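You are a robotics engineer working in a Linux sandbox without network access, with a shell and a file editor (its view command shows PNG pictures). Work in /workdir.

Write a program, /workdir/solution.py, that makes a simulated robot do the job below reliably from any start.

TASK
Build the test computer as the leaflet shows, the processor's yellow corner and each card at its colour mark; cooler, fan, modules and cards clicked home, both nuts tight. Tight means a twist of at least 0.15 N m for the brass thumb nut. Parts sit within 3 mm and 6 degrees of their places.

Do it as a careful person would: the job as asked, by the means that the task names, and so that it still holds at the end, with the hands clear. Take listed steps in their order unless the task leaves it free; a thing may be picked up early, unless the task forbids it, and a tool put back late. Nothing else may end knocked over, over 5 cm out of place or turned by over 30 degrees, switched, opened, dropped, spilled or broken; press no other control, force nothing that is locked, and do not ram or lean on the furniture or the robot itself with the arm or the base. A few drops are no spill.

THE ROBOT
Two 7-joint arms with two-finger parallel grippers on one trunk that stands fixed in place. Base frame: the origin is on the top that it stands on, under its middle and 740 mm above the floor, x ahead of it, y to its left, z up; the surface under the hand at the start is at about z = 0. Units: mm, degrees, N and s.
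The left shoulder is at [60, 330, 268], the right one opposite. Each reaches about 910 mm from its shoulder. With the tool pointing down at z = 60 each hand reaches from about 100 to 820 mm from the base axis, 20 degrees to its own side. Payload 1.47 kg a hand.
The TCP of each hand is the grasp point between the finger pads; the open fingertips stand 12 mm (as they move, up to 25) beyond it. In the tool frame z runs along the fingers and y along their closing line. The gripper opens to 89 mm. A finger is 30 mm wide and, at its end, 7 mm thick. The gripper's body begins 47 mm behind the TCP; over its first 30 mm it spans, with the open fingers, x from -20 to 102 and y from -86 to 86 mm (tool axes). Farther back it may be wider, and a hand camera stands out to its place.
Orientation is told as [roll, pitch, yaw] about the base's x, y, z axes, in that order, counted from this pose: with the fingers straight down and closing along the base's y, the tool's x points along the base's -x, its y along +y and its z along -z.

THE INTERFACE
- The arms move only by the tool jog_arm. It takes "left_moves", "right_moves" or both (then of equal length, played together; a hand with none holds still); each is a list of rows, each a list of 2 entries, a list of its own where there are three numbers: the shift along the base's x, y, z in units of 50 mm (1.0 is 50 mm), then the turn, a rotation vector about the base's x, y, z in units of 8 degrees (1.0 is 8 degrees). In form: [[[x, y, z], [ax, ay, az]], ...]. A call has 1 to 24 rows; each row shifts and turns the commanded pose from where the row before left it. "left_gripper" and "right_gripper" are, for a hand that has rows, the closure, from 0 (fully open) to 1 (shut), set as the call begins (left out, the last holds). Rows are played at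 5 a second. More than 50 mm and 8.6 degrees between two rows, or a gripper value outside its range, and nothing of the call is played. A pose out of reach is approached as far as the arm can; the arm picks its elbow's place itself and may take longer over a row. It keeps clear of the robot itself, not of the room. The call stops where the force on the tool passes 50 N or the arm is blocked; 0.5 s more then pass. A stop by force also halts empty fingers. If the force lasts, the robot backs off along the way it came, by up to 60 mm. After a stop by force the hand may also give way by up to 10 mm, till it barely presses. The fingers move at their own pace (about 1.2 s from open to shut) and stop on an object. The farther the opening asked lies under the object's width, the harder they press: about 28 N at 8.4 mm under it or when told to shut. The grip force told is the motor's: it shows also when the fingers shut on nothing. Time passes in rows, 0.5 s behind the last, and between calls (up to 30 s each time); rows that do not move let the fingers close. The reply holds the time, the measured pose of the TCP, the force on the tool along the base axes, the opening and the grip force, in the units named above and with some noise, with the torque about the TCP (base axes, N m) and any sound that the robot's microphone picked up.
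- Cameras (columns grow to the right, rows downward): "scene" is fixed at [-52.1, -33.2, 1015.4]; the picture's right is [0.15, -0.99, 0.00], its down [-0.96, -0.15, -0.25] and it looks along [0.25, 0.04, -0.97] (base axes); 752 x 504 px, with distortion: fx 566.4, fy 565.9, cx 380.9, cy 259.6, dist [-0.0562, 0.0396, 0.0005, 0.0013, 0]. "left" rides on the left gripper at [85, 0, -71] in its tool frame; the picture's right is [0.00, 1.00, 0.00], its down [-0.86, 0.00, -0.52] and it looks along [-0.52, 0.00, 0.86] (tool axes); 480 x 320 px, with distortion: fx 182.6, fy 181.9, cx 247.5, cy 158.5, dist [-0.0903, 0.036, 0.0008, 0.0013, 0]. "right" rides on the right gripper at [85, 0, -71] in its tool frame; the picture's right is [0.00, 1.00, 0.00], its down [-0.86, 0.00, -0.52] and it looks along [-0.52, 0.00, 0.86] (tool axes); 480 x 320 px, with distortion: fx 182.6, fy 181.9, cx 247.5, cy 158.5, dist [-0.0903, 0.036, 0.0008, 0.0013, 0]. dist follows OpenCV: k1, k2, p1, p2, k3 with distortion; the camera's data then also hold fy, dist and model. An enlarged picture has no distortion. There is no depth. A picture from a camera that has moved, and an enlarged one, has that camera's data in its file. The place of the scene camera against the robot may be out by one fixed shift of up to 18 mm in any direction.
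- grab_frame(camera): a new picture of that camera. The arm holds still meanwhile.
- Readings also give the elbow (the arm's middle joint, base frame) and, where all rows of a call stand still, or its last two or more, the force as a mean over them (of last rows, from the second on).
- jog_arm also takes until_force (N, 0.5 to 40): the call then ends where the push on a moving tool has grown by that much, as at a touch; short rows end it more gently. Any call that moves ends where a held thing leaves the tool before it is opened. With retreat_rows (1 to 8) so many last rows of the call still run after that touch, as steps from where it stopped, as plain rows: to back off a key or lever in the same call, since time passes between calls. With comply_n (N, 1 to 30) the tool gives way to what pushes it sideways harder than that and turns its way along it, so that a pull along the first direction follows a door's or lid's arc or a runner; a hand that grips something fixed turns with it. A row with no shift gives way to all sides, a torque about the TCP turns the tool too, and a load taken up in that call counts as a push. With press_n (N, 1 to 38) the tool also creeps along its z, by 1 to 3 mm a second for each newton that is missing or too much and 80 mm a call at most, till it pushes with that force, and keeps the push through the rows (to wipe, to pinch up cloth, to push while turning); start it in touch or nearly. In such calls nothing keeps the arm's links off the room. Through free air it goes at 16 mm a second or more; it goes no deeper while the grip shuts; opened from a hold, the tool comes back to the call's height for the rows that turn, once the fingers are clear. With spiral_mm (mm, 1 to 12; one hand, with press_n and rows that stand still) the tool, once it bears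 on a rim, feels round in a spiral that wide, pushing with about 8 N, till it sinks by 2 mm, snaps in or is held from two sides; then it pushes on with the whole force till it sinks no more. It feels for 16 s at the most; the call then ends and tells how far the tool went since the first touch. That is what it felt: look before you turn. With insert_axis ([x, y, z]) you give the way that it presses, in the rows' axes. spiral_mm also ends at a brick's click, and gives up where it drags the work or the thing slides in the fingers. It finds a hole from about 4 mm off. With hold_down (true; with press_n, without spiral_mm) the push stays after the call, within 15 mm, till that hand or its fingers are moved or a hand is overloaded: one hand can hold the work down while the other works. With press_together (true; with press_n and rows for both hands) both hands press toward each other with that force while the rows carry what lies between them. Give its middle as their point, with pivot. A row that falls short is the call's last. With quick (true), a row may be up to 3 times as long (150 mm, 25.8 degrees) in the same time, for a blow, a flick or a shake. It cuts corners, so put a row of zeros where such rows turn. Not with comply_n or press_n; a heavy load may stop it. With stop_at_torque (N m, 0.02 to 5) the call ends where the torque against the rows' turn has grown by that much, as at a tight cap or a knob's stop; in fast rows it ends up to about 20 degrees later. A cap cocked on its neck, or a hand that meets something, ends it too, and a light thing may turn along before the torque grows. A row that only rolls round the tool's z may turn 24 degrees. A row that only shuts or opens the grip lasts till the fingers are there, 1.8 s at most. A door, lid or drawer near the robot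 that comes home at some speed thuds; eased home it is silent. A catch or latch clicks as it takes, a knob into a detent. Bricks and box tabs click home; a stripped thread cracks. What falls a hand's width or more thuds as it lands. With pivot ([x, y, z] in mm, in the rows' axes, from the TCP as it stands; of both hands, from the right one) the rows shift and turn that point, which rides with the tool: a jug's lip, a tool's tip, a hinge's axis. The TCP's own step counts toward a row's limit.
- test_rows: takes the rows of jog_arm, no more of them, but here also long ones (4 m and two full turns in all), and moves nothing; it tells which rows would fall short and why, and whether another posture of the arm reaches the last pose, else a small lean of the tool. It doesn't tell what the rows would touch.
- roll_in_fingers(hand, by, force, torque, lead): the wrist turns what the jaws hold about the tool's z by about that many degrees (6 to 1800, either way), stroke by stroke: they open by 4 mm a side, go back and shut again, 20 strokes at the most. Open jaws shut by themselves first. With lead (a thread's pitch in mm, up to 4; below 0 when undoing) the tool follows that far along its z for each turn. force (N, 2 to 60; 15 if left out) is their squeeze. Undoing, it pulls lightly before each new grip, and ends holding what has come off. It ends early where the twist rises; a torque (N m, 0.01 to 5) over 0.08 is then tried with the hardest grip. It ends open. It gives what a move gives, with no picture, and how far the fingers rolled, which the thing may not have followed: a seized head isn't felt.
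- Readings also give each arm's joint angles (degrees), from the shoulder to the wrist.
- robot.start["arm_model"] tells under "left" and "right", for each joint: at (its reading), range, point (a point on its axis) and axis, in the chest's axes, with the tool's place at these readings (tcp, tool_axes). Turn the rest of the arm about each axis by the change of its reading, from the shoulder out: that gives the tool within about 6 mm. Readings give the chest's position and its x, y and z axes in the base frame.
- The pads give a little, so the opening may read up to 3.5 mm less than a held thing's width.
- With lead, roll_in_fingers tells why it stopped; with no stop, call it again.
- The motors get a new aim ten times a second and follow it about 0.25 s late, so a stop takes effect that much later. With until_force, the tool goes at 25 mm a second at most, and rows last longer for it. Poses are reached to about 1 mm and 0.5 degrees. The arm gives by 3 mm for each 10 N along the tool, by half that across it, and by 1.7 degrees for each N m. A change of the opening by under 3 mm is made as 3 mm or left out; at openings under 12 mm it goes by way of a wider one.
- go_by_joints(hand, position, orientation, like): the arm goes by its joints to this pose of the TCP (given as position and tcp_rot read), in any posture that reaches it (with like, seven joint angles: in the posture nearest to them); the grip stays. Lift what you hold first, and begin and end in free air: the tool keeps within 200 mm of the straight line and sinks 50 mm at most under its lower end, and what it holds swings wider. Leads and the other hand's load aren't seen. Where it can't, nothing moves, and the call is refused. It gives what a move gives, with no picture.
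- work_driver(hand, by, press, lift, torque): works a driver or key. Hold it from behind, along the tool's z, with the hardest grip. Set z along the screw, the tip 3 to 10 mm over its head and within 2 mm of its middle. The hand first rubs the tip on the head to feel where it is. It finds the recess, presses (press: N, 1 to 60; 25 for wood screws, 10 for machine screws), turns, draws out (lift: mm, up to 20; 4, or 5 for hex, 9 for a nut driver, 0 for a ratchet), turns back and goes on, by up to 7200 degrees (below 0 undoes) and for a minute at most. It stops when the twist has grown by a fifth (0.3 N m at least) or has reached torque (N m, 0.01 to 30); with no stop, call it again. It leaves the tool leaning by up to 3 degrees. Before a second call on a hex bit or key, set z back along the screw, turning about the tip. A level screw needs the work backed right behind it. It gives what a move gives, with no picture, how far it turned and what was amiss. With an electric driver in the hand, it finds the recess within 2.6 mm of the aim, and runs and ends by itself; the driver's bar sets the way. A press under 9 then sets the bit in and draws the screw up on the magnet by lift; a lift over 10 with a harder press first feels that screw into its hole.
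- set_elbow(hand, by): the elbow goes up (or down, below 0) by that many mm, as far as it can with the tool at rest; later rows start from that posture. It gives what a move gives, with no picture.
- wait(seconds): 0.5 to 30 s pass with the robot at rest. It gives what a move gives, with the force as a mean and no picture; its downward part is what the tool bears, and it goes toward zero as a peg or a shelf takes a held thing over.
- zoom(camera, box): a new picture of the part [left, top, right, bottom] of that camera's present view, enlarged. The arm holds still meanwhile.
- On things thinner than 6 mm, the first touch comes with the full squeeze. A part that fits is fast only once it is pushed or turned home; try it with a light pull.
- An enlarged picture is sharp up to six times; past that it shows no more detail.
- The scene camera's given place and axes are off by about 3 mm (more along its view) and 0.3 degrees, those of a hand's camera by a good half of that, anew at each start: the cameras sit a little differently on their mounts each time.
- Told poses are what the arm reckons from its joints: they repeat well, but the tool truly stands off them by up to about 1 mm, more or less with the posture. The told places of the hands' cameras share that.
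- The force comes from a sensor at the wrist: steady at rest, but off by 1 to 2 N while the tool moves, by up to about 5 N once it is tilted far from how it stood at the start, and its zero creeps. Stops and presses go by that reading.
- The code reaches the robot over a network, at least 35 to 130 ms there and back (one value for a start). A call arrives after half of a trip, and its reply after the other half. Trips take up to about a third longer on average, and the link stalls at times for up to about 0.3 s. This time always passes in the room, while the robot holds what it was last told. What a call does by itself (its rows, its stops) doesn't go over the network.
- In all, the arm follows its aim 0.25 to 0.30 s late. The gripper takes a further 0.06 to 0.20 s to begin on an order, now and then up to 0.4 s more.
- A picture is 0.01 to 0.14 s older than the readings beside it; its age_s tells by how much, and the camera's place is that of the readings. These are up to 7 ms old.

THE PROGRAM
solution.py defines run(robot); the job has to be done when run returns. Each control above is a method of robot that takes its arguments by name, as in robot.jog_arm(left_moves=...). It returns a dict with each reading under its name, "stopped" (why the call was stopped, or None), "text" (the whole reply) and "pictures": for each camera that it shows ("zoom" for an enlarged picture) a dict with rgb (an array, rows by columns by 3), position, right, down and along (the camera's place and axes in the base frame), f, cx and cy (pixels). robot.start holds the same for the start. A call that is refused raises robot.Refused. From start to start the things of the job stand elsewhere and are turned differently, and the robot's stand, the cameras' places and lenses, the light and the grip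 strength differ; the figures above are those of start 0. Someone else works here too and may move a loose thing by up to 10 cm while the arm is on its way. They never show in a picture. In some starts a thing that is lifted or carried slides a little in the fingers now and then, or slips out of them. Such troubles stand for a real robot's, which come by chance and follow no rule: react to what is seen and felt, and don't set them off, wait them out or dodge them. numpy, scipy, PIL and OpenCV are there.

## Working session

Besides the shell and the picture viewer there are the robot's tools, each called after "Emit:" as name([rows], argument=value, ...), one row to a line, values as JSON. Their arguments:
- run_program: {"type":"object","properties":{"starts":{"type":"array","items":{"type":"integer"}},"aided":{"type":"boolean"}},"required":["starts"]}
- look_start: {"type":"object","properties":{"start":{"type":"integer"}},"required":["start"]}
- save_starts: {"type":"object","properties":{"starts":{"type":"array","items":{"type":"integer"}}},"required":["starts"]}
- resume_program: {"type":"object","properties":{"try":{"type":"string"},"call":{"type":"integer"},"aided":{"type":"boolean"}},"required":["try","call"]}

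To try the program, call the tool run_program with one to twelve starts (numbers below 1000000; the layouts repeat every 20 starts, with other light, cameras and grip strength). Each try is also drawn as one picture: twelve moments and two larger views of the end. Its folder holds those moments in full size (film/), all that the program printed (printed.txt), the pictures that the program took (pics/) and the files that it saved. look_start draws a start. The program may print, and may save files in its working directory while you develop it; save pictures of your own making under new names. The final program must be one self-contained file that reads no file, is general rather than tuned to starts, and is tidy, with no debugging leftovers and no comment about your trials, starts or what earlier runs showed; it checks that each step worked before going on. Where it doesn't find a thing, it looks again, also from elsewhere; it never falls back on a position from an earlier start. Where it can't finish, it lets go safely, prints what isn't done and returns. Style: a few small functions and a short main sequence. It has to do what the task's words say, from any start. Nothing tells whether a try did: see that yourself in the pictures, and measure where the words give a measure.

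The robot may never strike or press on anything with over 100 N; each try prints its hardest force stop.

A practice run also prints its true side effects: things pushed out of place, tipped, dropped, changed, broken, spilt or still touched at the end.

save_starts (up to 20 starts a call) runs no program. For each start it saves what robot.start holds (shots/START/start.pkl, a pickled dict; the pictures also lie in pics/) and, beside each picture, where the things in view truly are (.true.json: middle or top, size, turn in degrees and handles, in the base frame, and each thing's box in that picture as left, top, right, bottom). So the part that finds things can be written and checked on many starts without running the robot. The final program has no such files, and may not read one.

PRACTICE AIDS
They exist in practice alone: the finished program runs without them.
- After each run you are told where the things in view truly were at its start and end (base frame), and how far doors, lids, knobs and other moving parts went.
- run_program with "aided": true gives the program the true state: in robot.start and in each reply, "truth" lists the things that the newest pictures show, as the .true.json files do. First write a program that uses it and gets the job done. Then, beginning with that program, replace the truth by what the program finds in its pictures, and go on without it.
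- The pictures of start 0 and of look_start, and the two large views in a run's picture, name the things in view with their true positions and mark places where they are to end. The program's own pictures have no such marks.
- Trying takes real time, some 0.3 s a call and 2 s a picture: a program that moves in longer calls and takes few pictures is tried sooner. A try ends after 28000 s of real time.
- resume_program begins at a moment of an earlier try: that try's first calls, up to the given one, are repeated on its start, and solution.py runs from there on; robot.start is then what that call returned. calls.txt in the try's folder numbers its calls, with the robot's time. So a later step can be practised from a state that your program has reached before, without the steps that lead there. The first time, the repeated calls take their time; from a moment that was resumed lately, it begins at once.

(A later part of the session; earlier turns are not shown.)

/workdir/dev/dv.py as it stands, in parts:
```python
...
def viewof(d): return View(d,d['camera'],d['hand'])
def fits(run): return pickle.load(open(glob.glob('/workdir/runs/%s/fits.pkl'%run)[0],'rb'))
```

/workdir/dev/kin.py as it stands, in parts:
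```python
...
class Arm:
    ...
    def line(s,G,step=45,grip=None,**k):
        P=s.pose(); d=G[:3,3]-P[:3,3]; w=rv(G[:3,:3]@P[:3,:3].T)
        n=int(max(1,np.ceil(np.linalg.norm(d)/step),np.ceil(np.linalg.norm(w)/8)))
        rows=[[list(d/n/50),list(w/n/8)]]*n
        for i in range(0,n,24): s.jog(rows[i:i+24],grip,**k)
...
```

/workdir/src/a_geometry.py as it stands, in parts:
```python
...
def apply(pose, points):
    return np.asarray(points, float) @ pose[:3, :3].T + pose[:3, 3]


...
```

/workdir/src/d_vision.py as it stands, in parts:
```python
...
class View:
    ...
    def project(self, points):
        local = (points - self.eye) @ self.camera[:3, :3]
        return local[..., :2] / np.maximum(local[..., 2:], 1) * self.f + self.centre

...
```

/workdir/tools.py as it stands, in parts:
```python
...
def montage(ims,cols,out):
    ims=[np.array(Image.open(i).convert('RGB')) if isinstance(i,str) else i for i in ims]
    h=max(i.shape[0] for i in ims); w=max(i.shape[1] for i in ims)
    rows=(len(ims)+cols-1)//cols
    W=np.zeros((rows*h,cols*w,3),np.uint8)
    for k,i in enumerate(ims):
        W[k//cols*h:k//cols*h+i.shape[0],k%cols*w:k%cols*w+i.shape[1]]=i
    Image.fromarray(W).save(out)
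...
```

```bash
cd /workdir && cat src/e_motion.py src/f_room.py
```

```text
# ---------------------------------------------------------------- moving

CEILING = 128    # nothing on the table but the leaflet reaches this height
OPEN = 89
GIVE = 0.65      # mm that the arm gives for each newton
TABLE = (np.eye(4), box((-300, 900), (-900, 900), (-100, 0))[None])
LOW_AIR = (np.eye(4), box((-300, 900), (-900, 900), (-100, CEILING))[None])
STILL = [[0, 0, 0], [0, 0, 0]]


def camera_of(picture):
    camera = frame(picture['position'])
    camera[:3, :3] = np.c_[picture['right'], picture['down'], picture['along']]
    return camera


class Arm:
    def __init__(self, robot, side, room):
        self.robot, self.side, self.room = robot, side, room
        self.chain = Chain(robot.start, side)
        self.read(robot.start)
        self.pose[:3, :3] = self.chain.tcp[:3, :3]
        self.aim, self.lens = self.pose, robot.start['pictures'][side]
        self.told_mount = self.mount = inv(self.pose) @ camera_of(self.lens)

    def read(self, reply):
        self.reply, self.gap = reply, reply[self.side + '_finger_gap']
        self.joints = np.array(reply[self.side + '_joint angles'])
        self.force = np.array(reply[self.side + '_contact_force'])
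        turn = Rotation.from_euler('xyz', reply[self.side + '_tcp_rot'], degrees=True)
        self.pose = frame(reply[self.side + '_position'], turn.as_rotvec(degrees=True)) @ DOWN

    def call(self, control, **arguments):
        self.read(getattr(self.robot, control)(**arguments))
        return self.reply['stopped']

    def play(self, rows, gap=None, **options):
        if gap is not None:
            options[self.side + '_gripper'] = float(np.clip(1 - gap / OPEN, 0, 1))
        return self.call('jog_arm', **{self.side + '_moves': rows}, **options)

    def jog(self, goal, pace=30, **options):
        """Goes straight to the goal, pace mm to a row; tells why it stopped, if it did."""
        shift, turn = goal[:3, 3] - self.aim[:3, 3], turn_between(self.aim, goal)
        count = int(np.clip(max(np.linalg.norm(shift) / pace, np.linalg.norm(turn) / 6) + 1, 1, 22))
        stopped = self.play([[list(shift / count / 50), list(turn / count / 8)]] * count + [STILL] * 2, **options)
        self.aim = self.pose if stopped else goal
        return stopped

    def glide(self, goal, pace=30, within=1.2, **options):
        """Goes straight to the goal, and corrects till the hand is within so many mm of it."""
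        for _ in range(5):
            if self.jog(goal, pace, **options):
                raise Trouble(f'the {self.side} hand met something')
            miss = np.linalg.norm(self.pose[:3, 3] - goal[:3, 3])
            if miss < within and np.linalg.norm(turn_between(self.pose, goal)) < 0.5:
                return
            self.aim = self.pose
        if miss > 2:
            raise Trouble(f'the {self.side} hand was held up')

    def grip(self, gap):
        self.play([STILL] * int(4 + abs(gap - self.gap) / 12), gap)

    def press(self, depth, force):
        """Pushes down by so much and so hard at most; tells whether a click was heard.

        The push slants toward the shoulder, since the loaded arm bends away from it.
        """
        inward = unit(np.r_[self.chain.points[0, :2] - self.pose[:2, 3], 0])
        stopped = self.jog(frame(GIVE * force * (0.45 * inward - UP) - depth * UP) @ self.aim, 1.4, until_force=force)
        clicked = any(sound in self.reply['text'] for sound in ('snap', 'click'))
        if not stopped:
            self.jog(self.pose, 3)
        return clicked

    def load(self):
        return next((thing for thing in self.room.things if thing.base is self), None)

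    def margins(self, joints, solids):
        """How much room each posture leaves the arm, in mm beyond what it needs."""
        chain, other = self.chain, self.room.other(self)
        balls, links = chain.balls(joints), (chain.owner > 0) & (chain.owner < 6)
        return np.min([chain.own_clearance(balls) - 15, 3 * (chain.slack(joints) - 4),
                       ball_gaps(balls, chain.radii, other.chain.balls(other.joints[None]), chain.radii) - 15,
                       (balls[..., 1] - chain.radii).min(1) - WALL_Y,
                       (distance_to(solids, balls[:, links]) - chain.radii[links]).min(1) - 10], 0)

    def posture_for(self, poses):
        """The posture at the first pose from which the hand best goes through the others, and its margin."""
        joints = self.chain.postures(poses[-1])
        margins, solids = np.full(len(joints), 35.), [STAND, self.room.leaflet] + self.room.solids()[:1]
        if not len(joints):
            return None, -1e3
        for pose in poses[::-1]:
            joints, reached = self.chain.solve(pose, joints, 10)
            bent = np.minimum(joints[:, 3] - 35, joints[:, 5] - 15)
            margins = np.min([margins, self.margins(joints, solids), 2 * bent, np.where(reached, 35, -1e3)], 0)
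        best = (margins - 0.04 * np.abs(joints[:, 2]) - 0.01 * np.abs(joints - self.joints).sum(1)).argmax()
        return joints[best], margins[best]

    def route(self, posture):
        """Postures on the way to this one, between which the joints can turn evenly without touching anything."""
        load, solids = self.load(), [LOW_AIR, self.room.leaflet]
        points = skin(hand_boxes(self.gap), 60)
        if load:
            points = np.r_[points, apply(load.place, skin(load.shape.boxes, 60))]

        def room_along(*stops):
            path = np.concatenate([np.linspace(a, b, int(np.abs(b - a).max() / 6) + 2) for a, b in zip(stops, stops[1:])])
            room = np.minimum(self.margins(path, solids), distance_to(solids, placed(self.chain.tools(path), points)).min(1))
            return room.min() - min(room[0] - 2, room[-1] - 2, 8)

        if room_along(self.joints, posture) >= 0:
            return [posture]
        random = np.random.default_rng(0)
        for spread in np.linspace(5, 45, 240):
            middle = np.linspace(self.joints, posture, 3 + (spread > 15))[1:-1]
            stops = middle + (0, -0.5 * spread, 0, -0.5 * spread, 0, 0, 0) + random.normal(size=middle.shape) * spread * 0.6
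            if self.margins(stops, solids).min() > 8 and room_along(self.joints, *stops, posture) >= 0:
                return [*stops, posture]
        raise Trouble(f'the {self.side} arm has no free way')

    def travel(self, posture, goal):
        """Goes through the free air above the work to this posture, which has the hand at the goal."""
        stops, steps = [self.joints] + self.route(posture), []
        for a, b in zip(stops, stops[1:]):
            steps.extend(np.linspace(a, b, int((np.abs(b - a) / (60, 40, 60, 40, 60, 40, 150)).max()) + 2)[1:])
        for like, pose in zip(steps, [*self.chain.tools(np.array(steps))[:-1], goal]):
            angles = Rotation.from_matrix((pose @ DOWN)[:3, :3]).as_euler('xyz', degrees=True)
            stopped = self.call('go_by_joints', hand=self.side, position=list(pose[:3, 3]), orientation=list(angles),
                                like=list(like))
            self.aim = self.pose if stopped else pose
            if stopped:
                raise Trouble(f'the {self.side} arm was stopped on its way')

    def go(self, goal):
        posture, margin = self.posture_for([goal])
        if margin < 0:
            raise Trouble(f'the {self.side} arm cannot get there')
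        self.travel(posture, goal)

    def park(self):
        place = upright(345, -350 * self.chain.mirror, 500, 180) @ DOWN
        if np.abs(self.aim - place).max() > 1e-6:
            self.go(place)

    def look(self, point, span):
        """An enlarged picture that shows about span mm to either side of the point."""
        x, y, depth = apply(inv(self.pose @ self.mount), point)
        half = np.clip(self.lens['f'] * span / depth, 27, 159) * np.array([1.5, 1])
        bend = 1 - 0.06 * min((x * x + y * y) / depth ** 2, 1)
        middle = np.array([x, y]) / depth * bend * self.lens['f'] + (self.lens['cx'], self.lens['cy'])
        middle = np.clip(middle, half, (480, 320) - half)
        picture = self.robot.zoom(camera=self.side, box=[*(middle - half), *(middle + half)])['pictures']['zoom']
        self.pose = camera_of(picture) @ inv(self.told_mount)
        return View(picture, self.pose @ self.mount, [(self.pose, hand_boxes(self.gap))])

    def calibrate(self):
        """Finds the camera's true place on the hand from its view of the open fingers."""
        views = [self.look(apply(self.pose, (0, y, 0)), 22) for y in (-47, 47)]
        for view in views:
            view.hand = []
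        seen, share = fit(FINGERS, views, Guess(self.pose, self.pose, (2, 2, 2, 0.01, 0.01, 0.01)), [])
        if share > 0.7:
            self.mount = inv(seen) @ self.pose @ self.mount
        return share > 0.7


# ---------------------------------------------------------------- the things of the job

class Thing:
    """A thing with its place on what carries it: another thing, a hand, or None for the room."""

    def __init__(self, name, shape, base=None, place=None):
        self.name, self.shape, self.base, self.place = name, shape, base, place

    @property
    def pose(self):
        return self.place if self.base is None else self.base.pose @ self.place

    def set(self, pose, base):
        self.base, self.place = base, pose if base is None else inv(base.pose) @ pose


@dataclass
class Kind:
    shape: Shape
    width: float         # between the fingers
    tips: float          # height of the fingertips on the part
    grip_yaws: tuple
    pitch: float         # how far the hand may lean about its closing line
    seat_yaws: tuple     # the turns in which it fits
    entry: float         # from first touching its seat to home
    clicks: bool

    def grips(self):
        """The tool's poses on the part."""
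        for yaw, pitch in itertools.product(self.grip_yaws, range(-self.pitch, self.pitch + 1, 10)):
            lean = np.sin(np.radians(pitch))
            tips = upright(0, 0, self.tips + 13 * abs(lean), yaw) @ DOWN
            yield tips @ frame(turn=(0, pitch, 0)) @ frame((0, 0, -fingertip(self.width)))


KINDS = {'processor': Kind(PROCESSOR, 45, 0, (0, 180), 0, (0,), 3, False),
         'cooler': Kind(COOLER, 52, 10, (0, 180), 20, (0, 180), 9, True),
         'fan': Kind(FAN, 50, 2.5, (0, 90, 180, 270), 20, (0, 90, 180, 270), 7.5, True),
         'regulator': Kind(REGULATOR, 1.6, -14, (90, 270), 30, (0,), 7, True),
         'memory': Kind(MEMORY, 1.6, -10, (90, 270), 30, (-90,), 6, True),
         'card': Kind(CARD, 1.6, -14, (90, 270), 30, (0,), 9, True),
         'bar': Kind(BAR, 14, 1, (0, 180), 20, (0, 180), 19.5, False),
         'nut': Kind(NUT, 24, 5.5, range(0, 360, 30), 0, range(0, 360, 30), 3, False)}


class Part(Thing):
    def __init__(self, name, kind, holder, home, seat):
        super().__init__(name, KINDS[kind].shape, holder, home)
        self.kind, self.seat, self.done = KINDS[kind], seat, False


class Room:
    def __init__(self, robot):
        self.chassis = Thing('chassis', CHASSIS)
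        chips, cards = self.holders = Thing('chip holder', CHIP_HOLDER), Thing('card holder', CARD_HOLDER)
        self.parts = [
            Part('processor', 'processor', chips, upright(-60, -10, 20), (*SOCKET, 24)),
            Part('cooler', 'cooler', chips, upright(-45, 62, 21), (*SOCKET, 28.5)),
            Part('fan', 'fan', chips, upright(12, -10, 14), (*SOCKET, 58.3)),
            Part('regulator', 'regulator', chips, upright(70, 58, 54), (*REGULATOR_SLOT, 59)),
            *(Part(f'memory module {k + 1}', 'memory', chips, upright(-35, y, 43.3, -90), (*MEMORY_SLOTS[k], 48))
              for k, y in enumerate((-66, -98))),
            *(Part(f'{colour} card', 'card', cards, upright(45 * k - 75, -8.5, 84.3),
                   (CARD_SLOTS[k][0], 20.75, 90.5)) for k, colour in enumerate(('red', 'blue', 'green'))),
            Part('clamp bar', 'bar', cards, upright(70, -3, 19, 90), (*np.mean(STUDS, 0), 98.5)),
            *(Part(f'nut {k + 1}', 'nut', chips, upright(72, y, 10), (*STUDS[k], 106.5)) for k, y in enumerate((-32, -88)))]
        self.things = [self.chassis, *self.holders, *self.parts]
        self.arms = [Arm(robot, side, self) for side in ('right', 'left')]
        self.put_leaflet(420)

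    def put_leaflet(self, front):
        self.leaflet = frame((front, 0, 0), (0, 26, 0)), box((0, 200), (-330, 420), (0, 300))[None]

    def other(self, arm):
        return self.arms[arm is self.arms[0]]

    def solids(self, *without):
        return [(thing.pose, thing.shape.boxes) for thing in self.things if thing not in without]

    def seats(self, part):
        return [self.chassis.pose @ upright(*part.seat, yaw) for yaw in part.kind.seat_yaws]

    def hand_room(self, tool, gap, part):
        """How far a hand that has come straight down to this pose keeps from everything but the part."""
        boxes = hand_boxes(gap)
        points = np.concatenate([apply(raised(tool, height), skin(boxes, 12)) for height in (0, 40)])
        others = np.concatenate([apply(thing.pose, thing.shape.skin) for thing in self.things if thing is not part])
        others = others[(np.linalg.norm(others - tool[:3, 3], axis=1) < 170) & (others[:, 2] > points[:, 2].min() - 8)]
        return min(distance_to(self.solids(part) + [TABLE, STAND, self.leaflet], points).min(),
                   distance_to([(raised(tool, height), boxes) for height in (0, 15, 30, 50)], others).min(initial=99))


def above(tool, part, pose):
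    """The tool's pose raised so far that the part in it hangs clear of everything."""
    return raised(tool, CEILING + 15 - apply(pose, part.shape.skin)[:, 2].min())


def approach(room, arm, part, pose, grip):
    """How well the arm can hold the part at this pose, coming from above: a score, and the posture to come from."""
    tool = pose @ grip
    posture, margin = arm.posture_for([above(tool, part, pose), raised(tool, 50), tool])
    if margin > -20:
        margin = min(margin, 25 + 8 * (room.hand_room(tool, part.kind.width + 10, part) - 1))
    return margin, posture
```

```bash
cd /workdir && cat src/h_skills.py dev/x2.py dev/log.py dev/truthroom.py dev/build.py dev/pr.sh dev/show.py dev/dv.py
```

```text
# ---------------------------------------------------------------- skills

def measure(room, thing, views, doubt, pivot=None, least=0.3):
    """Corrects the thing's pose from the views; tells whether it was there."""
    pivot = thing.pose @ frame(thing.shape.middle) if pivot is None else pivot
    pose, share = fit(thing.shape, views, Guess(thing.pose, pivot, doubt), room.solids(thing))
    if share >= least:
        thing.set(pose, thing.base)
    return share >= least


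def measure_waiting(room, part, views, doubt):
    """Measures a part that waits to be picked. A board leans in its slot; its pose is the one it has when upright."""
    if part.kind.width > 5:
        return measure(room, part, views, (doubt, doubt, 0.3, 0.3, 0.3, doubt))
    foot = upright(0, 0, part.shape.skin[:, 2].min() + 3)
    found = measure(room, part, views, (doubt / 3, doubt / 2, 0.3, 0.2, 3, doubt / 3), part.pose @ foot)
    leaning = part.pose @ foot
    part.set(upright(*leaning[:3, 3], yaw_of(leaning)) @ inv(foot), part.base)
    return found


def choose_grip(room, part):
    """The arm and the grip that leave most room both where the part is and where it goes."""
    best = -1e3, None, None
    for grip in sorted(part.kind.grips(), key=lambda grip: round(tilt_of(grip @ DOWN))):
        for arm in room.arms:
            cost = 0.5 * tilt_of(grip @ DOWN) + 0.02 * abs(part.pose[1, 3] - arm.chain.points[0, 1])
            if 30 - cost > best[0]:
                score = min(approach(room, arm, part, part.pose, grip)[0], 30) - cost
                if score > best[0]:
                    score = min(score, best_seat(room, arm, part, grip)[0] - cost)
                    best = max(best, (score, arm, grip), key=lambda choice: choice[0])
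    return best[1:]


def best_seat(room, arm, part, grip):
    return max(((*approach(room, arm, part, seat, grip), k) for k, seat in enumerate(room.seats(part))),
               key=lambda choice: choice[0])


def pick(room, part):
    arm, grip = choose_grip(room, part)
    room.other(arm).park()
    width, shape = part.kind.width, part.shape
    clear = shape.skin[:, 2].max() - part.kind.tips
    arm.travel(approach(room, arm, part, part.pose, grip)[1], above(part.pose @ grip, part, part.pose))
    arm.grip(width + 10 + 7 * (shape is CARD))
    views = [arm.look(apply(part.pose, shape.middle), shape.radius + 40)]
    if part.base:
        measure(room, part.base, views, (2, 2, 0.3, 0.1, 0.1, 1))
    if not measure_waiting(room, part, views, 2):
        raise Trouble(f'the {part.name} is not where it was')
    arm.glide(raised(part.pose @ grip, clear + 15))
    views.append(arm.look(apply(part.pose, shape.middle), shape.radius + 5))
    if not measure_waiting(room, part, views[width > 5:], 1):
        raise Trouble(f'the {part.name} is not where it was')
    arm.glide(part.pose @ grip, until_force=6, within=0.7)
    arm.grip(0)
    if abs(arm.gap - width) > 2.5:
        raise Trouble(f'the fingers missed the {part.name}')
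    offset = (inv(arm.pose) @ part.pose @ grip)[:3, 3] * (1, 0, 1)
    part.base, part.place = arm, frame(offset) @ inv(grip)
    arm.glide(raised(arm.aim, 15), 5)
    arm.glide(above(arm.aim, part, part.pose))
    return arm


def show(room, arm, part):
    """Measures a board in the fingers with the other hand's camera, since its own sees it edge on."""
    mirror = arm.chain.mirror
    arm.go(upright(330, 30 * mirror, 290, 180 - 17.4 * mirror) @ DOWN)
    view = room.other(arm).look(apply(arm.pose, (0, 0, 28)), part.shape.radius + 10)
    fingers, share = fit(FINGER_BACKS, [view], Guess(arm.pose, arm.pose, (2, 0.01, 2, 0.01, 0.01, 0.01)), [])
    view.hand = [(fingers, hand_boxes(arm.gap))]
    guess = Guess(fingers @ part.place, fingers @ frame((0, 0, 17)), (2, 0.01, 1.5, 0.01, 2, 0.01))
    pose, share = fit(part.shape, [view], guess, [])
    part.place = inv(fingers) @ pose


def put(room, arm, part):
    kind = part.kind
    if kind.width < 5:
        show(room, arm, part)
    _, posture, turn = best_seat(room, arm, part, inv(part.place))

    def seated():
        return room.seats(part)[turn] @ inv(part.place)

    hover = above(seated(), part, room.seats(part)[turn])
    arm.travel(posture, hover)
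    views = []
    for aside in (-25, 25):
        arm.glide(hover @ frame((0, aside, 0)), within=3)
        views.append(arm.look(room.seats(part)[turn][:3, 3], 110))
    if not measure(room, room.chassis, views, (2, 2, 0.5, 0.1, 0.1, 1)):
        raise Trouble('the chassis is not where it was')
    arm.glide(frame((0, 0, arm.aim[2, 3] - seated()[2, 3])) @ seated(), within=2)
    arm.glide(raised(seated(), kind.entry + 10))
    view = arm.look(room.seats(part)[turn][:3, 3], 75)
    if kind.width > 5:
        measure(room, part, [view], (1.5, 0.3, 1, 0.3, 1, 0.3), arm.pose @ frame((0, 0, 17)))
    measure(room, room.chassis, [view], (0.3, 0.3, 0.2, 0.05, 0.05, 0.1))
    arm.glide(raised(seated(), kind.entry + 2), until_force=6, within=0.5)
    arm.jog(raised(seated(), -3), 2, until_force=4)
    print('touch at', arm.pose[2, 3] - seated()[2, 3])
    if kind.clicks:
        for force in (18, 24, 30, 36):
            click = arm.press(max(arm.pose[2, 3] - seated()[2, 3], 0), force)
            print('press', force, click, (inv(seated()) @ arm.pose)[:3, 3], turn_between(seated(), arm.pose))
            if click or arm.pose[2, 3] - seated()[2, 3] < -3:
                break
    if kind.shape is NUT:
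        for _ in range(3):
            arm.call('roll_in_fingers', hand=arm.side, by=720, force=15, torque=0.25, lead=1)
        arm.aim = arm.pose
    arm.grip(kind.width + 8)
    part.set(room.seats(part)[turn], room.chassis)
    arm.glide(raised(arm.aim, 20), 8)
    arm.glide(raised(arm.aim, max(CEILING + 42 - arm.aim[2, 3], 0)) @ frame((0, 35 * (kind.width < 5), 0)))
    view = arm.look(apply(part.pose, part.shape.middle), part.shape.radius + 40)
    measure(room, room.chassis, [view], (1, 1, 0.7, 0.15, 0.15, 0.5))
    measure(room, part, [view], (1.5, 1.5, 2, 1, 1, 1))
def run(robot):
    robot=Log(robot)
    try:
        room,resumed=make_room(robot)
        if not resumed:
            for arm in room.arms: print(arm.calibrate(), arm.mount[:3,3]-arm.told_mount[:3,3])
            set_from_truth(room,robot.start['truth'])
            for arm in room.arms: arm.park()
        else:
            for p,q in zip(room.parts,Room(type('R',(),{'start':CP['start']})).parts):
                p.seat=q.seat
                if not p.done and p.base in room.holders: p.place=q.place
        room.parts[10].place,room.parts[11].place=room.parts[11].place,room.parts[10].place
        for k,part in enumerate(room.parts):
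            if part.done: continue
            print('==',part.name); checkpoint(room,k)
            arm=pick(room,part); put(room,arm,part); part.done=True
            print('  truth',[(t['centre'],t['yaw'],t['tilt'],t['foot_top_z']) for t in robot.truth if np.linalg.norm(np.array(t['centre'])-apply(part.pose,part.shape.middle))<15])
        for arm in room.arms: arm.park()
    except Exception: _tb.print_exc()
    _save(); print(' '*3000+'.')
import pickle as _pk, time as _tm, traceback as _tb
np.set_printoptions(precision=2,suppress=True,linewidth=170)
_STD=('clock','left_','right_','chest','head pan','left joints allow','right joints allow')
class Log:
    def __init__(s,robot): s._r=robot; s.start=robot.start; s.Refused=robot.Refused; s.n=0; s.truth=robot.start.get('truth')
    def __getattr__(s,name):
        def call(**k):
            try: r=getattr(s._r,name)(**k)
            except s._r.Refused as e: print('  REFUSED',name,e); raise
            s.n+=1; _G['n']=s.n
            if r.get('truth'): s.truth=r['truth']
            side=k.get('hand') or ('left' if 'left_moves' in k else 'right' if 'right_moves' in k else None)
            if side:
                extra=[l for l in r['text'].split('\n') if l and not l.startswith(_STD)]
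                o={a:b for a,b in k.items() if not a.endswith('_moves') and a not in('hand','position','orientation','like','insert_axis')}
                o={a.split('_')[-1]:(round(b,2) if isinstance(b,float) else b) for a,b in o.items()}
                print('  #%d %.0fs %s %s %s p%s r%s F%s g%.1f/%.0f %s %s'%(s.n,r['clock'],name[:3],side[0],o or '',r[side+'_position'],r[side+'_tcp_rot'],r[side+'_contact_force'],r[side+'_finger_gap'],r[side+'_grasp_force'],[round(x) for x in r[side+'_joint angles']] if name[0]!='j' else '',' | '.join(extra)[:400]))
            return r
        return call
_G={'n':0,'fits':[],'cp':{}}
_NAMES={id(v):k for k,v in globals().items() if isinstance(v,Shape)}
def _keep(v):
    if not hasattr(v,'_d'): v._d=dict(rgb=v.rgb.astype(np.uint8),f=v.f,cx=v.centre[0],cy=v.centre[1],camera=v.camera,hand=v.hand)
    return v._d
_fit=fit
def fit(shape,views,guess,solids):
    pose,share=r=_fit(shape,views,guess,solids); D=inv(guess.pivot)@pose@inv(guess.pose)@guess.pivot; name=_NAMES.get(id(shape),'?')
    print('  fit#%d'%len(_G['fits']),name,'%.2f'%share,np.r_[D[:3,3],turn_between(np.eye(4),D)])
    _G['fits'].append(dict(name=name,n=_G['n'],prior=guess.pose,pivot=guess.pivot,pose=pose,share=share,doubt=guess.doubt,solids=solids,views=[_keep(v) for v in views]))
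    return r
def _save(): _pk.dump(_G['fits'],open('fits.pkl','wb')); _pk.dump(_G['cp'],open('cp.pkl','wb'))
def _slim(start): return {k:({s:{a:b for a,b in p.items() if a!='rgb'} for s,p in v.items()} if k=='pictures' else v) for k,v in start.items()}
def checkpoint(room,key):
    nodes=room.things+room.arms
    plain=lambda o:{k:v for k,v in vars(o).items() if isinstance(v,(np.ndarray,bool,int,float,tuple))}
    _G['cp'][key]=_pk.loads(_pk.dumps(dict(n=_G['n'],start=_G['start'],nodes=[plain(o) for o in nodes],bases=[None if t.base is None else nodes.index(t.base) for t in room.things],room={'leaflet':room.leaflet})))
    print('  checkpoint',key,'call',_G['n'])
def make_room(robot):
    if 'CP' not in globals():
        _G['start']=_slim(robot.start); return Room(robot),False
    now=robot.start; robot.start=_G['start']=CP['start']; room=Room(robot); robot.start=now; nodes=room.things+room.arms
    for o,d in zip(nodes,CP['nodes']): vars(o).update(d)
    for t,b in zip(room.things,CP['bases']): t.base=None if b is None else nodes[b]
    vars(room).update(CP['room']); robot.n=_G['n']=CP['n']
    return room,True
def set_from_truth(room,truth):
    by={}
    for t in truth: by.setdefault(t['name'],[]).append(t)
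    def flat(t,z=0,turn=0): return upright(*t['centre'][:2],z,t['yaw']+turn)
    room.chassis.place=flat(by['test computer chassis'][0]); room.holders[0].place=flat(by['chip holder'][0]); room.holders[1].place=flat(by['card holder'][0])
    for p,n,k,dz in ((room.parts[1],'processor cooler',0,14),(room.parts[2],'cooler fan',0,6),(room.parts[10],'brass thumb nut',0,7.5),(room.parts[11],'brass thumb nut',1,7.5)):
        t=by[n][k]; P=flat(t,t['centre'][2]-dz); p.tilt=t['tilt']
        if np.abs(P[:3,3]-p.pose[:3,3]).max()>4 or n[0]=='b': p.set(P,None)
    far=max(apply(t.pose,t.shape.skin)[:,0].max() for t in room.things); room.put_leaflet(max(far+10,417))
import sys,glob,pickle,base64,zlib
parts=sorted(glob.glob('/workdir/src/[a-y]_*.py')); args=sys.argv[1:]
text=''.join(open(p).read() for p in parts)
if '--resume' in args:
    i=args.index('--resume'); run,key=args[i+1:i+3]; del args[i:i+3]
    cps=pickle.load(open('/workdir/runs/%s/cp.pkl'%run,'rb')); cp=cps[int(key) if key.isdigit() else key]
    text+='\nimport pickle,base64,zlib\nCP=pickle.loads(zlib.decompress(base64.b64decode(%r)))\n'%base64.b64encode(zlib.compress(pickle.dumps(cp))).decode()
    print('resume at call',cp['n'])
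for extra in args: text+='\n\n'+open(extra).read()
open('/workdir/solution.py','w').write(text)
print(len(text.splitlines()),'lines')
#!/bin/bash
# pr.sh RUN [from-pattern]
sed -e 's/stopped in row \([0-9]*\) ([a-z]* hand): the force on the tool changed by as much as was asked; the commanded pose now lies on the row.s line, as far along as the tool got/TOUCH\1/' -e 's/, /,/g' -e "s/'//g" runs/$1/printed.txt | grep -v '^ *\.$' | sed -n "/${2:-.}/,\$p" | cut -c1-${3:-230}
from dv import *
F=fits(sys.argv[1]); ims=[]; args=sys.argv[2:]; refit='refit' in args; scale=2 if 'big' in args else 1
for k in [int(a) for a in args if a.lstrip('-').isdigit()]:
    f=F[k]; V=[viewof(d) for d in f['views']]; sh=shape_of(f['name']); pose=f['pose']
    if refit: pose,q=fit(sh,V,guess_of(f),f['solids'])[:2]; print(k,f['name'],q,delta(f['prior'],pose))
    for v in V:
        im=draw(v,[(sh,pose)],scale,f['solids']); cv2.putText(im,'%d %s'%(k,f['name']),(3,14),0,.5,(255,255,0),1); ims.append(im)
montage(ims,min(len(ims),3 if scale==1 else 2),'v/a.png')
import sys,glob,pickle,time,json
sys.path[:0]=['/workdir']
exec(''.join(open(p).read() for p in sorted(glob.glob('/workdir/src/[a-z]_*.py'))))
from tools import montage
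np.set_printoptions(precision=2,suppress=True,linewidth=170)
def camof(p):
    C=frame(p['position']); C[:3,:3]=np.c_[p['right'],p['down'],p['along']]; return C
def delta(A,B):
    D=inv(A)@B; return np.r_[D[:3,3],turn_between(np.eye(4),D)]
def draw(v,items,scale=2,solids=[]):
    im=cv2.resize(v.rgb.astype(np.uint8),None,fx=scale,fy=scale,interpolation=cv2.INTER_CUBIC)
    for shape,pose in items:
        P,n,s=v.edges(shape,pose,solids)
        if not len(P): continue
        u=v.project(apply(pose,P)); m,f=v.nearest_edges(u,n,s,1.5)
        for a,mm,ff in zip(u,m,f):
            cv2.circle(im,tuple(np.round((a+.5)*scale-.5).astype(int).tolist()),1,(0,255,0) if ff and abs(mm)<.5 else (255,255,0) if ff and abs(mm)<1 else (255,0,255),-1)
    return im
def shape_of(n): return globals()[n]
def guess_of(f): return Guess(f['prior'],f['pivot'],f['doubt'])
def viewof(d): return View(d,d['camera'],d['hand'])
def fits(run): return pickle.load(open(glob.glob('/workdir/runs/%s/fits.pkl'%run)[0],'rb'))
```

```bash
cd /workdir && cat tools.py | head -60; cat dev/d6.py; cat dev/dims.py; cat dev/d3.py | head -40; python3 dev/show.py 018_start14 3 4 12 13 30 31 && ls runs
```

```text
import numpy as np, cv2, json, pickle, glob
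from PIL import Image
def load(png):
    c=json.load(open(png[:-4]+'.json'))
    c={k:(np.array(v,float) if isinstance(v,list) else v) for k,v in c.items()}
    c['rgb']=np.array(Image.open(png).convert('RGB'))
    return c
def project(c,P):
    P=np.asarray(P,float)-c['position']
    z=P@c['along']; x=P@c['right']/z; y=P@c['down']/z
    if c.get('dist') is not None:
        k1,k2,p1,p2,k3=c['dist']; r=x*x+y*y; g=1+k1*r+k2*r*r+k3*r**3
        x,y=x*g+2*p1*x*y+p2*(r+2*x*x), y*g+p1*(r+2*y*y)+2*p2*x*y
    return np.stack([c['f']*x+c['cx'],c.get('fy',c['f'])*y+c['cy']],-1)
def ray(c,uv):
    uv=np.asarray(uv,float)
    x=(uv[...,0]-c['cx'])/c['f']; y=(uv[...,1]-c['cy'])/c.get('fy',c['f'])
    if c.get('dist') is not None:
        k1,k2,p1,p2,k3=c['dist']; x0,y0=x,y
        for _ in range(10):
            r=x*x+y*y; g=1+k1*r+k2*r*r+k3*r**3
            x,y=(x0-2*p1*x*y-p2*(r+2*x*x))/g,(y0-p1*(r+2*y*y)-2*p2*x*y)/g
    d=x[...,None]*c['right']+y[...,None]*c['down']+c['along']
    return d/np.linalg.norm(d,axis=-1,keepdims=True)
def plane_view(c,origin,ex,ey,xr,yr,res):
    xs=np.arange(xr[0],xr[1],res); ys=np.arange(yr[1],yr[0],-res)
    P=np.asarray(origin,float)+xs[None,:,None]*np.asarray(ex,float)+ys[:,None,None]*np.asarray(ey,float)
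    uv=project(c,P).astype(np.float32)
    return cv2.remap(c['rgb'],uv[...,0],uv[...,1],cv2.INTER_CUBIC)
def montage(ims,cols,out):
    ims=[np.array(Image.open(i).convert('RGB')) if isinstance(i,str) else i for i in ims]
    h=max(i.shape[0] for i in ims); w=max(i.shape[1] for i in ims)
    rows=(len(ims)+cols-1)//cols
    W=np.zeros((rows*h,cols*w,3),np.uint8)
    for k,i in enumerate(ims):
        W[k//cols*h:k//cols*h+i.shape[0],k%cols*w:k%cols*w+i.shape[1]]=i
    Image.fromarray(W).save(out)
def mosaic(S,M,origin,ex,ey,xr,yr,res,out=None,grid=10,view=None):
    """Best-resolution mosaic of a plane given in the frame M, with ticks."""
    xs=np.arange(xr[0],xr[1],res); ys=np.arange(yr[1],yr[0],-res)
    P=np.asarray(origin,float)+xs[None,:,None]*np.asarray(ex,float)+ys[:,None,None]*np.asarray(ey,float)
    P=P@M[:3,:3].T+M[:3,3]; n=M[:3,:3]@np.cross(ex,ey)
    best=np.full(P.shape[:2],-9.); im=np.zeros(P.shape[:2]+(3,),np.uint8)
    for c in S:
        if view is not None and c['v'] not in view: continue
        uv=project(c,P).astype(np.float32); d=c['position']-P; L=np.linalg.norm(d,axis=-1)
        sc=np.abs(d@n)/L+c['f']*1e-4
        h,w=c['rgb'].shape[:2]
        ok=(uv[...,0]>1)&(uv[...,0]<w-2)&(uv[...,1]>1)&(uv[...,1]<h-2)&(sc>best)&(d@c['along']<0)
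        if ok.any(): im[ok]=cv2.remap(c['rgb'],uv[...,0],uv[...,1],cv2.INTER_CUBIC)[ok]; best[ok]=sc[ok]
    if grid:
        for x in np.arange(np.ceil(xr[0]/grid)*grid,xr[1],grid):
            u=int(round((x-xr[0])/res))
            if u>=im.shape[1]: continue
            if (x/grid)%2==0: cv2.putText(im,'%g'%x,(u+2,12),0,0.4,(255,255,0),1)
            for y in np.arange(np.ceil(yr[0]/grid)*grid,yr[1],grid):
                v=int(round((yr[1]-y)/res)); cv2.drawMarker(im,(u,v),(255,0,255),cv2.MARKER_CROSS,3,1)
        for y in np.arange(np.ceil(yr[0]/grid)*grid,yr[1],grid):
            if (y/grid)%2==0: cv2.putText(im,'%g'%y,(1,int(round((yr[1]-y)/res))-2),0,0.4,(255,255,0),1)
    if out: Image.fromarray(im).save(out)
from d3 import *
F=fits('018_start14'); dv.edge=_e=__import__('d3')._edge
ims=[]
for k in (3,12,21,30,39):
    f=F[k]; g=F[k+1]; v=viewof(f['views'][0]); v.hand=[]
    P,q=fit(FINGER_BACKS,[v],guess_of(f),[]); print(k,q,delta(f['prior'],P))
    v.hand=[(P,hand_boxes(1.6))]; place=inv(f['pose'])@g['prior']; sh=shape_of(g['name'])
    B,q=fit(sh,[v],Guess(P@place,P@frame((0,0,17)),g['doubt']),[]); print('   ',g['name'],q,delta(P@place,B))
    v.hand=[]; ims.append(draw(v,[(FINGER_BACKS,P),(sh,B)],2 if k in(12,39) else 1))
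montage([ims[1],ims[4]],2,'v/a.png')
from dv import *
from scipy.optimize import least_squares
def shifted(sh,P,c): return Guess(P,P@frame(sh.middle),[1]*6).changed(c)
def dims(make,p0,sig,groups,reaches=(6,4,3,2,1.5,1.5)):
    """groups: [views, pose, doubt, solids]; make(p)->Shape with the same number of samples"""
    p0=np.array(p0,float); n=len(p0); x=np.r_[p0,np.zeros(6*len(groups))]; sh0=make(p0)
    def pts(p):  # linearised edge samples
        return E0+(dE@(p-pl))
    for reach in reaches:
        pl=x[:n].copy(); sh=make(pl); E0=sh.edges[:,:3]
        dE=np.stack([(make(pl+1e-4*e).edges[:,:3]-E0)/1e-4 for e in np.eye(n)],-1)
        obs=[]
        for g,(V,P,d,sol) in enumerate(groups):
            pose=shifted(sh0,P,x[n+6*g:n+6*g+6][None])[0]
            for v in V:
                q,nn,s=v.edges(sh,pose,sol)
                if not len(q): continue
                idx=np.array([np.abs(E0-a).sum(1).argmin() for a in q]); u=v.project(apply(pose,q)); m,f=v.nearest_edges(u,nn,s,reach)
                obs.append((g,v,idx[f],(u+nn*m[:,None])[f],nn[f],len(q)))
        def res(x,raw=False):
            E=pts(x[:n]); poses=[shifted(sh0,G[1],x[n+6*g:n+6*g+6][None])[0] for g,G in enumerate(groups)]
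            r=[((v.project(apply(poses[g],E[i]))-u)*nn).sum(1) for g,v,i,u,nn,c in obs]
            if raw: return r
            r=np.concatenate(r); r=r/(1+(r/(0.3*reach))**2)**0.4
            return np.r_[r,(x[:n]-p0)/sig,x[n:]/np.concatenate([G[2] for G in groups])]
        x=least_squares(res,x,max_nfev=8).x
    print('p',x[:n]); print(x[n:].reshape(-1,6)); print(['%.2f/%.2f'%(np.median(np.abs(r)),(np.abs(r)<1).sum()/o[5]) for r,o in zip(res(x,True),obs)])
    sh=make(x[:n]); return sh,[shifted(sh0,G[1],x[n+6*g:n+6*g+6][None])[0] for g,G in enumerate(groups)]
def group(F,*ks,pose='prior',doubt=None):
    f=F[ks[0]]; V=[]; seen=set()
    for k in ks:
        for d in F[k]['views']:
            if id(d) not in seen: seen.add(id(d)); V.append(viewof(d))
    return [V,f[pose] if isinstance(pose,str) else pose,np.array(doubt if doubt is not None else f['doubt'],float),f['solids']]
def showg(sh,poses,groups,scale=1,cols=3):
    montage([draw(v,[(sh,P)],scale,G[3]) for P,G in zip(poses,groups) for v in G[0]],cols,'v/a.png')
from dims import *
F=fits('016_start14')
def mk(blocks,extra):
    return Shape([block(*b) for b in blocks],[e for e in extra])
def fixed_outline(c,lo,hi,n,foot=False,sign=0):
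    # same number of samples whatever the size
    import builtins
    return outline(c,lo,hi,sign,n,foot)
_edge=edge; CNT={}
def edge(start,end,faces=(UP,NO_FACE),sign=0,pitch=3):
    start,end=np.array(start,float),np.array(end,float); CNT['i']+=1
    count=CNT.setdefault(CNT['i'],max(round(np.linalg.norm(end-start)/pitch),2))
    return np.array([[*p,*unit(end-start),*faces[0],*faces[1],sign] for p in np.linspace(start,end,count+2)[1:-1]])
import dv; dv.edge=edge
def prisms(rows): return Shape([block(*r) for r in rows],[outline(rectangle(*rows[0][:4]),0,10,0,5),outline(rectangle(*rows[1][:4]),10,28,0,8,False)]+[brows(rectangle(*r[:4]),r[5],5) for r in rows[1:]])
def chip(p):
    CNT['i']=0
    return prisms([(0,0,95,110,0,10),(0,p[0],95,p[1],10,28),(-60,-10,p[2],p[2],10,20),(-45,62,p[3],p[3],10,21),(12,-10,p[4],p[4],10,14),
      (p[5],p[6],p[7],p[8],10,p[9]),(p[10],p[11],p[12],p[13],10,p[14]),(p[10],p[11]-32,p[12],p[13],10,p[14])])
def card(p):
    CNT['i']=0
    return prisms([(0,0,95,100,0,10),(0,p[0],95,p[1],10,28)]+[(p[2]+45*k,p[3],p[4],p[5],10,p[6]) for k in range(3)]+[(70,y,p[9],p[10],10,19) for y in p[7:9]])
def chassis(p):
    CNT['i']=0
    return Shape(CHASSIS.boxes,[CHASSIS.edges,outline(rectangle(0,0,p[0],p[1]),0,p[2],0,10)]+[outline(circle(x,p[5],p[6],12),98.5,p[7],0,4) for x in p[3:5]])
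if __name__=='__main__':
  if sys.argv[1]=='chip':
    G=[group(F,k,pose=F[p]['pose'],doubt=(2,2,.3,.05,.05,.5)) for k,p in ((43,43),(36,36),(29,43),(20,43),(11,2))]
    sh,P=dims(chip,[108,2,17,22,15,70,58,4,35,18,-35,-66,55.5,4,18],[2]*15,G)
  else:
    G=[group(F,k,pose=F[64]['pose'],doubt=(2,2,.3,.05,.05,.5)) for k in (50,57,64,71)]
    sh,P=dims(card,[98,2,-75,-14,4.5,44,20,42,-48,12,3],[2]*11,G)
  showg(sh,P,G)
002_start3
003_start14
004_start14
005_start14
006_start14
007_start14
008_start14
009_start14
010_start14
011_start14
011_start5
012_start3
013_start3
014_start14
015_start14
016_start14
017_start14
018_start14
```

View /workdir/v/a.png

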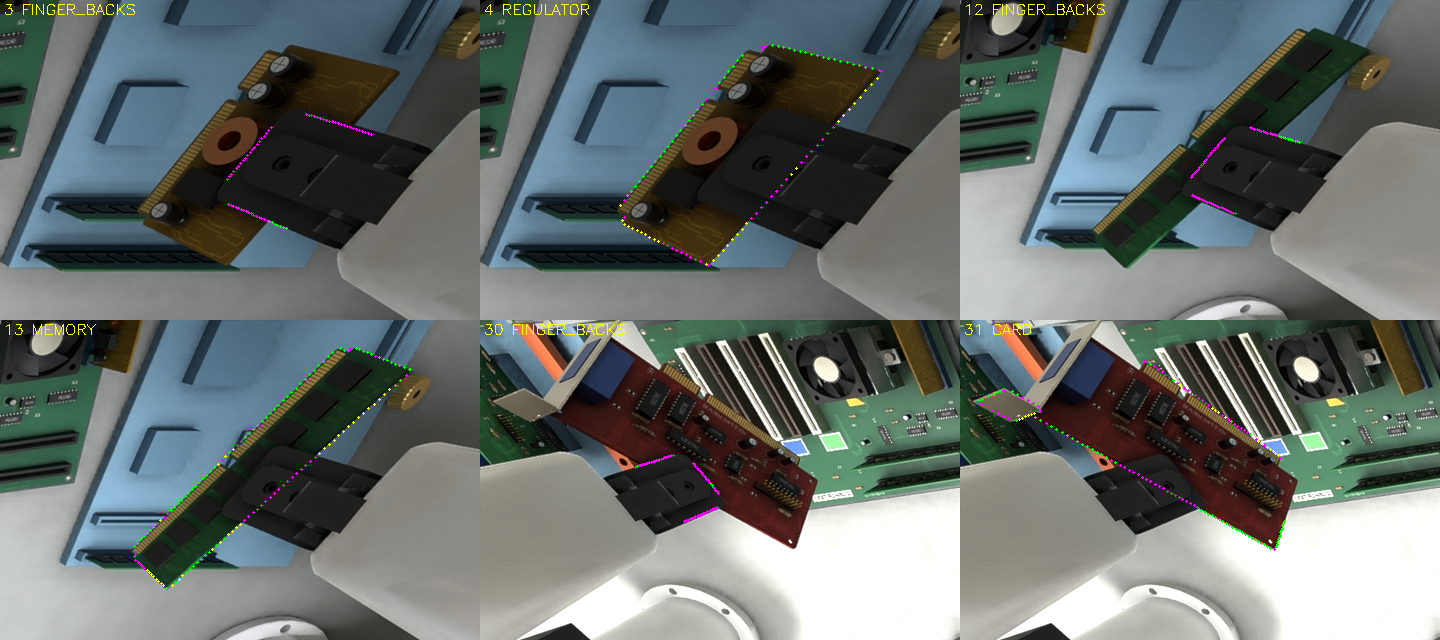

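```bash
cd /workdir && cat > dev/m9.py <<'E'
from dv import *
F=fits('018_start14')
def rect(v,P,ex,ey,xr,yr,res,o=(0,0,0)):
    xs=np.arange(*xr,res); ys=np.arange(yr[1],yr[0],-res)
    Q=apply(P,np.array(o)+xs[None,:,None]*np.array(ex)+ys[:,None,None]*np.array(ey)); u=v.project(Q).astype(np.float32)
    im=cv2.remap(v.rgb,u[...,0],u[...,1],cv2.INTER_CUBIC); im=(255*(im.clip(0,255)/255)**.6).astype(np.uint8)
    for x in range(int(np.ceil(xr[0]/10))*10,int(xr[1]),10):
        c=int((x-xr[0])/res); cv2.line(im,(c,0),(c,8),(255,255,0)); cv2.putText(im,str(x),(c+2,12),0,.35,(255,255,0))
    return im
if __name__=='__main__':
    ims=[]
    for k in (13,22):
        ims.append(rect(viewof(F[k]['views'][0]),F[k]['pose'],(0,1,0),(0,0,1),(-62,62),(-36,4),.1))
    for k,f in enumerate(F[9:28],9): print(k,f['name'],f['n'],len(f['views']))
    f=F[14]; ims.append(rect(viewof(f['views'][0]),f['pose'],(1,0,0),(0,1,0),(-62,62),(-20,20),.1,(69.85,-74,23.1)))
    montage(ims,1,'v/a.png')
E
python3 dev/m9.py; dev/pr.sh 018_start14 "memory module 1" 200 | grep -v "go_" | head -70
```

```text
9 CHIP_HOLDER 131 1
10 MEMORY 131 1
11 MEMORY 133 2
12 FINGER_BACKS 140 1
13 MEMORY 140 1
14 CHASSIS 145 2
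15 CHASSIS 148 1
16 CHASSIS 162 1
17 MEMORY 162 1
18 CHIP_HOLDER 166 1
19 MEMORY 166 1
20 MEMORY 168 2
21 FINGER_BACKS 175 1
22 MEMORY 175 1
23 CHASSIS 180 2
24 CHASSIS 183 1
25 CHASSIS 194 1
26 MEMORY 194 1
27 CARD_HOLDER 198 1
== memory module 1
  checkpoint 4 call 127
  #130 188s jog r {gripper: 0.87} p[219.2,-165.3,190.3] r[0.1,-10.1,-89.9] F[-0.1,-0.2,-0.2] g10.0/0  
  fit#9 CHIP_HOLDER 0.88 [ 0.52  0.42 -0.06 -0.    0.01  0.07]
  fit#10 MEMORY 0.83 [ 0.18  0.24  0.   -0.    1.27  0.06]
  #132 190s jog r  p[218.8,-165.8,84.3] r[0.1,-10.1,-89.9] F[-0.1,-0.5,-0.1] g10.0/0  
  fit#11 MEMORY 0.89 [-0.11 -0.02 -0.01  0.   -2.27 -0.01]
  #134 193s jog r {force: 6} p[219.1,-166.3,59.6] r[0.0,-10.1,-89.9] F[-0.2,-0.4,0.1] g10.0/0  
  #135 195s jog r {gripper: 1.0} p[219.2,-166.4,59.6] r[0.1,-10.1,-89.9] F[0.0,-0.4,0.0] g1.2/24  
  #136 196s jog r  p[219.4,-165.8,74.6] r[0.1,-10.1,-89.9] F[-0.1,-0.4,-0.4] g1.2/24  
  #137 198s jog r  p[218.8,-166.3,191.1] r[0.1,-10.1,-89.9] F[-0.1,-0.3,-0.3] g1.2/24  
  fit#12 FINGER_BACKS 0.48 [-0.45 -0.    0.81  0.   -0.    0.  ]
  fit#13 MEMORY 0.82 [-0.04 -0.    0.07 -0.   -0.05  0.  ]
  #142 207s jog r  p[253.9,-13.2,191.0] r[0.1,-9.9,-81.5] F[-0.1,-0.3,-0.1] g1.2/24  
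  #144 208s jog r  p[303.6,-5.9,190.8] r[0.1,-9.9,-81.5] F[-0.2,-0.4,-0.2] g1.2/24  
  fit#14 CHASSIS 0.91 [ 0.04 -0.21  0.06  0.01  0.    0.01]
  #146 210s jog r  p[278.7,-9.2,190.8] r[0.1,-9.9,-81.6] F[0.1,-0.4,-0.2] g1.2/24  
  #147 212s jog r  p[278.1,-9.7,79.9] r[0.1,-9.9,-81.5] F[-0.2,-0.3,-0.2] g1.2/24  
  fit#15 CHASSIS 0.82 [ 0.03 -0.14  0.04 -0.   -0.   -0.02]
  #149 213s jog r {force: 6} p[278.3,-9.4,71.6] r[0.1,-9.9,-81.5] F[-0.3,-0.3,-0.1] g1.2/24  
  #150 214s jog r {force: 6} p[278.1,-9.4,72.6] r[0.1,-9.9,-81.5] F[-0.2,-0.2,-0.1] g1.2/23  
  #151 216s jog r {force: 6} p[278.1,-9.4,72.6] r[0.1,-9.9,-81.5] F[-0.3,-0.3,-0.1] g1.2/24  
  #152 217s jog r {force: 6} p[278.2,-9.5,71.4] r[-0.4,-9.8,-81.5] F[-0.3,-0.3,-0.1] g1.2/24  
  #153 218s jog r {force: 6} p[278.2,-9.5,72.6] r[0.1,-9.9,-81.5] F[-0.4,-0.4,-0.3] g1.2/24  
  #154 219s jog r {force: 4} p[278.4,-8.8,68.9] r[0.1,-9.8,-81.5] F[-0.2,0.5,-0.9] g1.2/24  TOUCH4
touch at 4.811336256896354
  #155 222s jog r {force: 18} p[278.8,-9.2,67.6] r[0.2,-9.3,-81.5] F[-0.7,-0.9,1.0] g1.2/24  TOUCH9
press 18 False [-0.53  0.63 -3.47] [ 0.64 -0.12  0.04]
  #156 225s jog r {force: 24} p[278.2,-10.2,65.7] r[0.4,-9.4,-81.6] F[-0.5,0.3,-2.4] g1.2/24  TOUCH11
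press 24 False [-1.09 -0.11 -1.44] [ 0.57 -0.33 -0.02]
  #157 228s jog r {force: 30} p[278.0,-10.3,65.3] r[0.6,-9.6,-81.7] F[0.1,-0.8,0.5] g1.2/24  TOUCH15
press 30 False [-1.09 -0.32 -1.04] [ 0.4  -0.55 -0.09]
  #158 232s jog r {force: 36} p[277.4,-10.3,64.6] r[0.2,-10.1,-81.6] F[-0.6,0.2,-1.4] g3.6/25  TOUCH17
press 36 False [-0.89 -0.92 -0.36] [-0.15 -0.23 -0.06]
  #159 233s jog r {gripper: 0.89} p[277.5,-10.3,64.6] r[-0.3,-10.1,-81.5] F[-0.2,-0.4,-0.1] g10.0/0  
  #160 235s jog r  p[277.7,-10.5,84.9] r[-0.3,-10.1,-81.5] F[-0.3,-0.4,-0.3] g10.0/0  
  #161 237s jog r  p[312.3,-5.5,171.0] r[-0.3,-10.1,-81.5] F[-0.3,-0.3,-0.2] g10.0/0  
  fit#16 CHASSIS 0.96 [-0.11  0.17  0.18  0.02 -0.02  0.06]
  fit#17 MEMORY 0.78 [ 0.39 -0.16 -0.38 -0.15 -0.02  0.15]
  truth [([278.0,-14.0,34.0],-81.0,3,[16.0,52.0])]
== memory module 2
  checkpoint 5 call 162
  #165 242s jog r {gripper: 0.87} p[187.7,-161.9,191.6] r[0.0,-20.0,-89.8] F[-0.4,-0.2,0.0] g10.0/0  
  fit#18 CHIP_HOLDER 0.99 [-0.21  0.06 -0.13 -0.01  0.02  0.05]
  fit#19 MEMORY 0.88 [-0.2   0.15  0.   -0.   -1.45  0.01]
  #167 244s jog r  p[187.7,-161.5,85.6] r[0.0,-20.0,-89.8] F[-0.3,-0.3,-0.2] g10.0/0  
  fit#20 MEMORY 0.83 [-0.01  0.06  0.01 -0.01 -1.46  0.01]
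  #169 246s jog r {force: 6} p[187.8,-161.7,60.7] r[0.0,-20.0,-89.8] F[-0.3,-0.2,-0.2] g10.0/0  
  #170 248s jog r {gripper: 1.0} p[187.7,-161.7,60.7] r[0.0,-20.0,-89.8] F[-0.6,-0.1,-0.3] g1.2/23  
  #171 250s jog r  p[187.9,-161.5,75.8] r[0.0,-20.0,-89.8] F[-0.2,-0.3,-0.2] g1.2/23  
  #172 252s jog r  p[187.8,-161.6,191.6] r[0.0,-20.0,-89.8] F[-0.3,-0.2,-0.3] g1.2/24  
  fit#21 FINGER_BACKS 0.44 [-0.51 -0.    0.55  0.    0.    0.  ]
  fit#22 MEMORY 0.82 [-0.22 -0.    0.16 -0.   -0.41  0.  ]
  #177 260s jog r  p[229.3,-11.6,191.6] r[0.2,-19.7,-81.4] F[-0.2,-0.1,-0.3] g1.2/24  
  #179 261s jog r  p[279.2,-4.2,191.6] r[0.2,-19.7,-81.4] F[-0.6,-0.3,-0.3] g1.2/23  
  fit#23 CHASSIS 0.89 [ 0.02 -0.02  0.08  0.   -0.   -0.08]
  #181 263s jog r  p[254.4,-7.9,191.9] r[0.1,-19.7,-81.6] F[-0.3,-0.2,-0.3] g1.2/24  
  #182 265s jog r  p[254.1,-8.1,81.8] r[0.1,-19.6,-81.6] F[-0.4,-0.3,-0.1] g1.2/24  
  fit#24 CHASSIS 0.80 [-0.08 -0.02 -0.04  0.    0.    0.01]
  #184 266s jog r {force: 6} p[253.8,-7.8,73.2] r[0.1,-19.7,-81.6] F[-0.2,-0.4,-0.4] g1.2/24  
  #185 268s jog r {force: 4} p[254.0,-7.5,69.7] r[0.1,-19.6,-81.5] F[-0.4,-0.4,0.3] g1.2/24  TOUCH4
touch at 4.148119589155627
  #186 270s jog r {force: 18} p[253.9,-7.8,69.4] r[0.2,-19.3,-81.6] F[-0.4,0.0,-0.1] g1.2/23  TOUCH8
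press 18 False [-1.05  0.14 -3.71] [ 0.29 -0.14 -0.02]
  #187 272s jog r {force: 24} p[253.9,-8.4,68.5] r[0.3,-19.4,-81.6] F[-0.9,-0.7,0.4] g1.2/24  TOUCH10
press 24 False [-1.31  0.05 -2.66] [ 0.21 -0.24  0.02]
  #188 276s jog r {force: 30} p[253.8,-9.0,67.0] r[0.2,-19.6,-81.6] F[-0.2,-1.0,0.3] g1.2/23  TOUCH14
press 30 False [-1.35 -0.14 -1.06] [-0.   -0.18 -0.02]
  #189 280s jog r {force: 36} p[252.6,-9.1,65.7] r[0.9,-19.6,-81.6] F[-1.3,-1.2,1.3] g3.6/26  stops so far: 1,the hardest at 50 N | stopped in row 16 (right hand): the force on the tool passed its lim
press 36 False [-0.84 -1.34  0.14] [ 0.09 -0.83  0.22]
```

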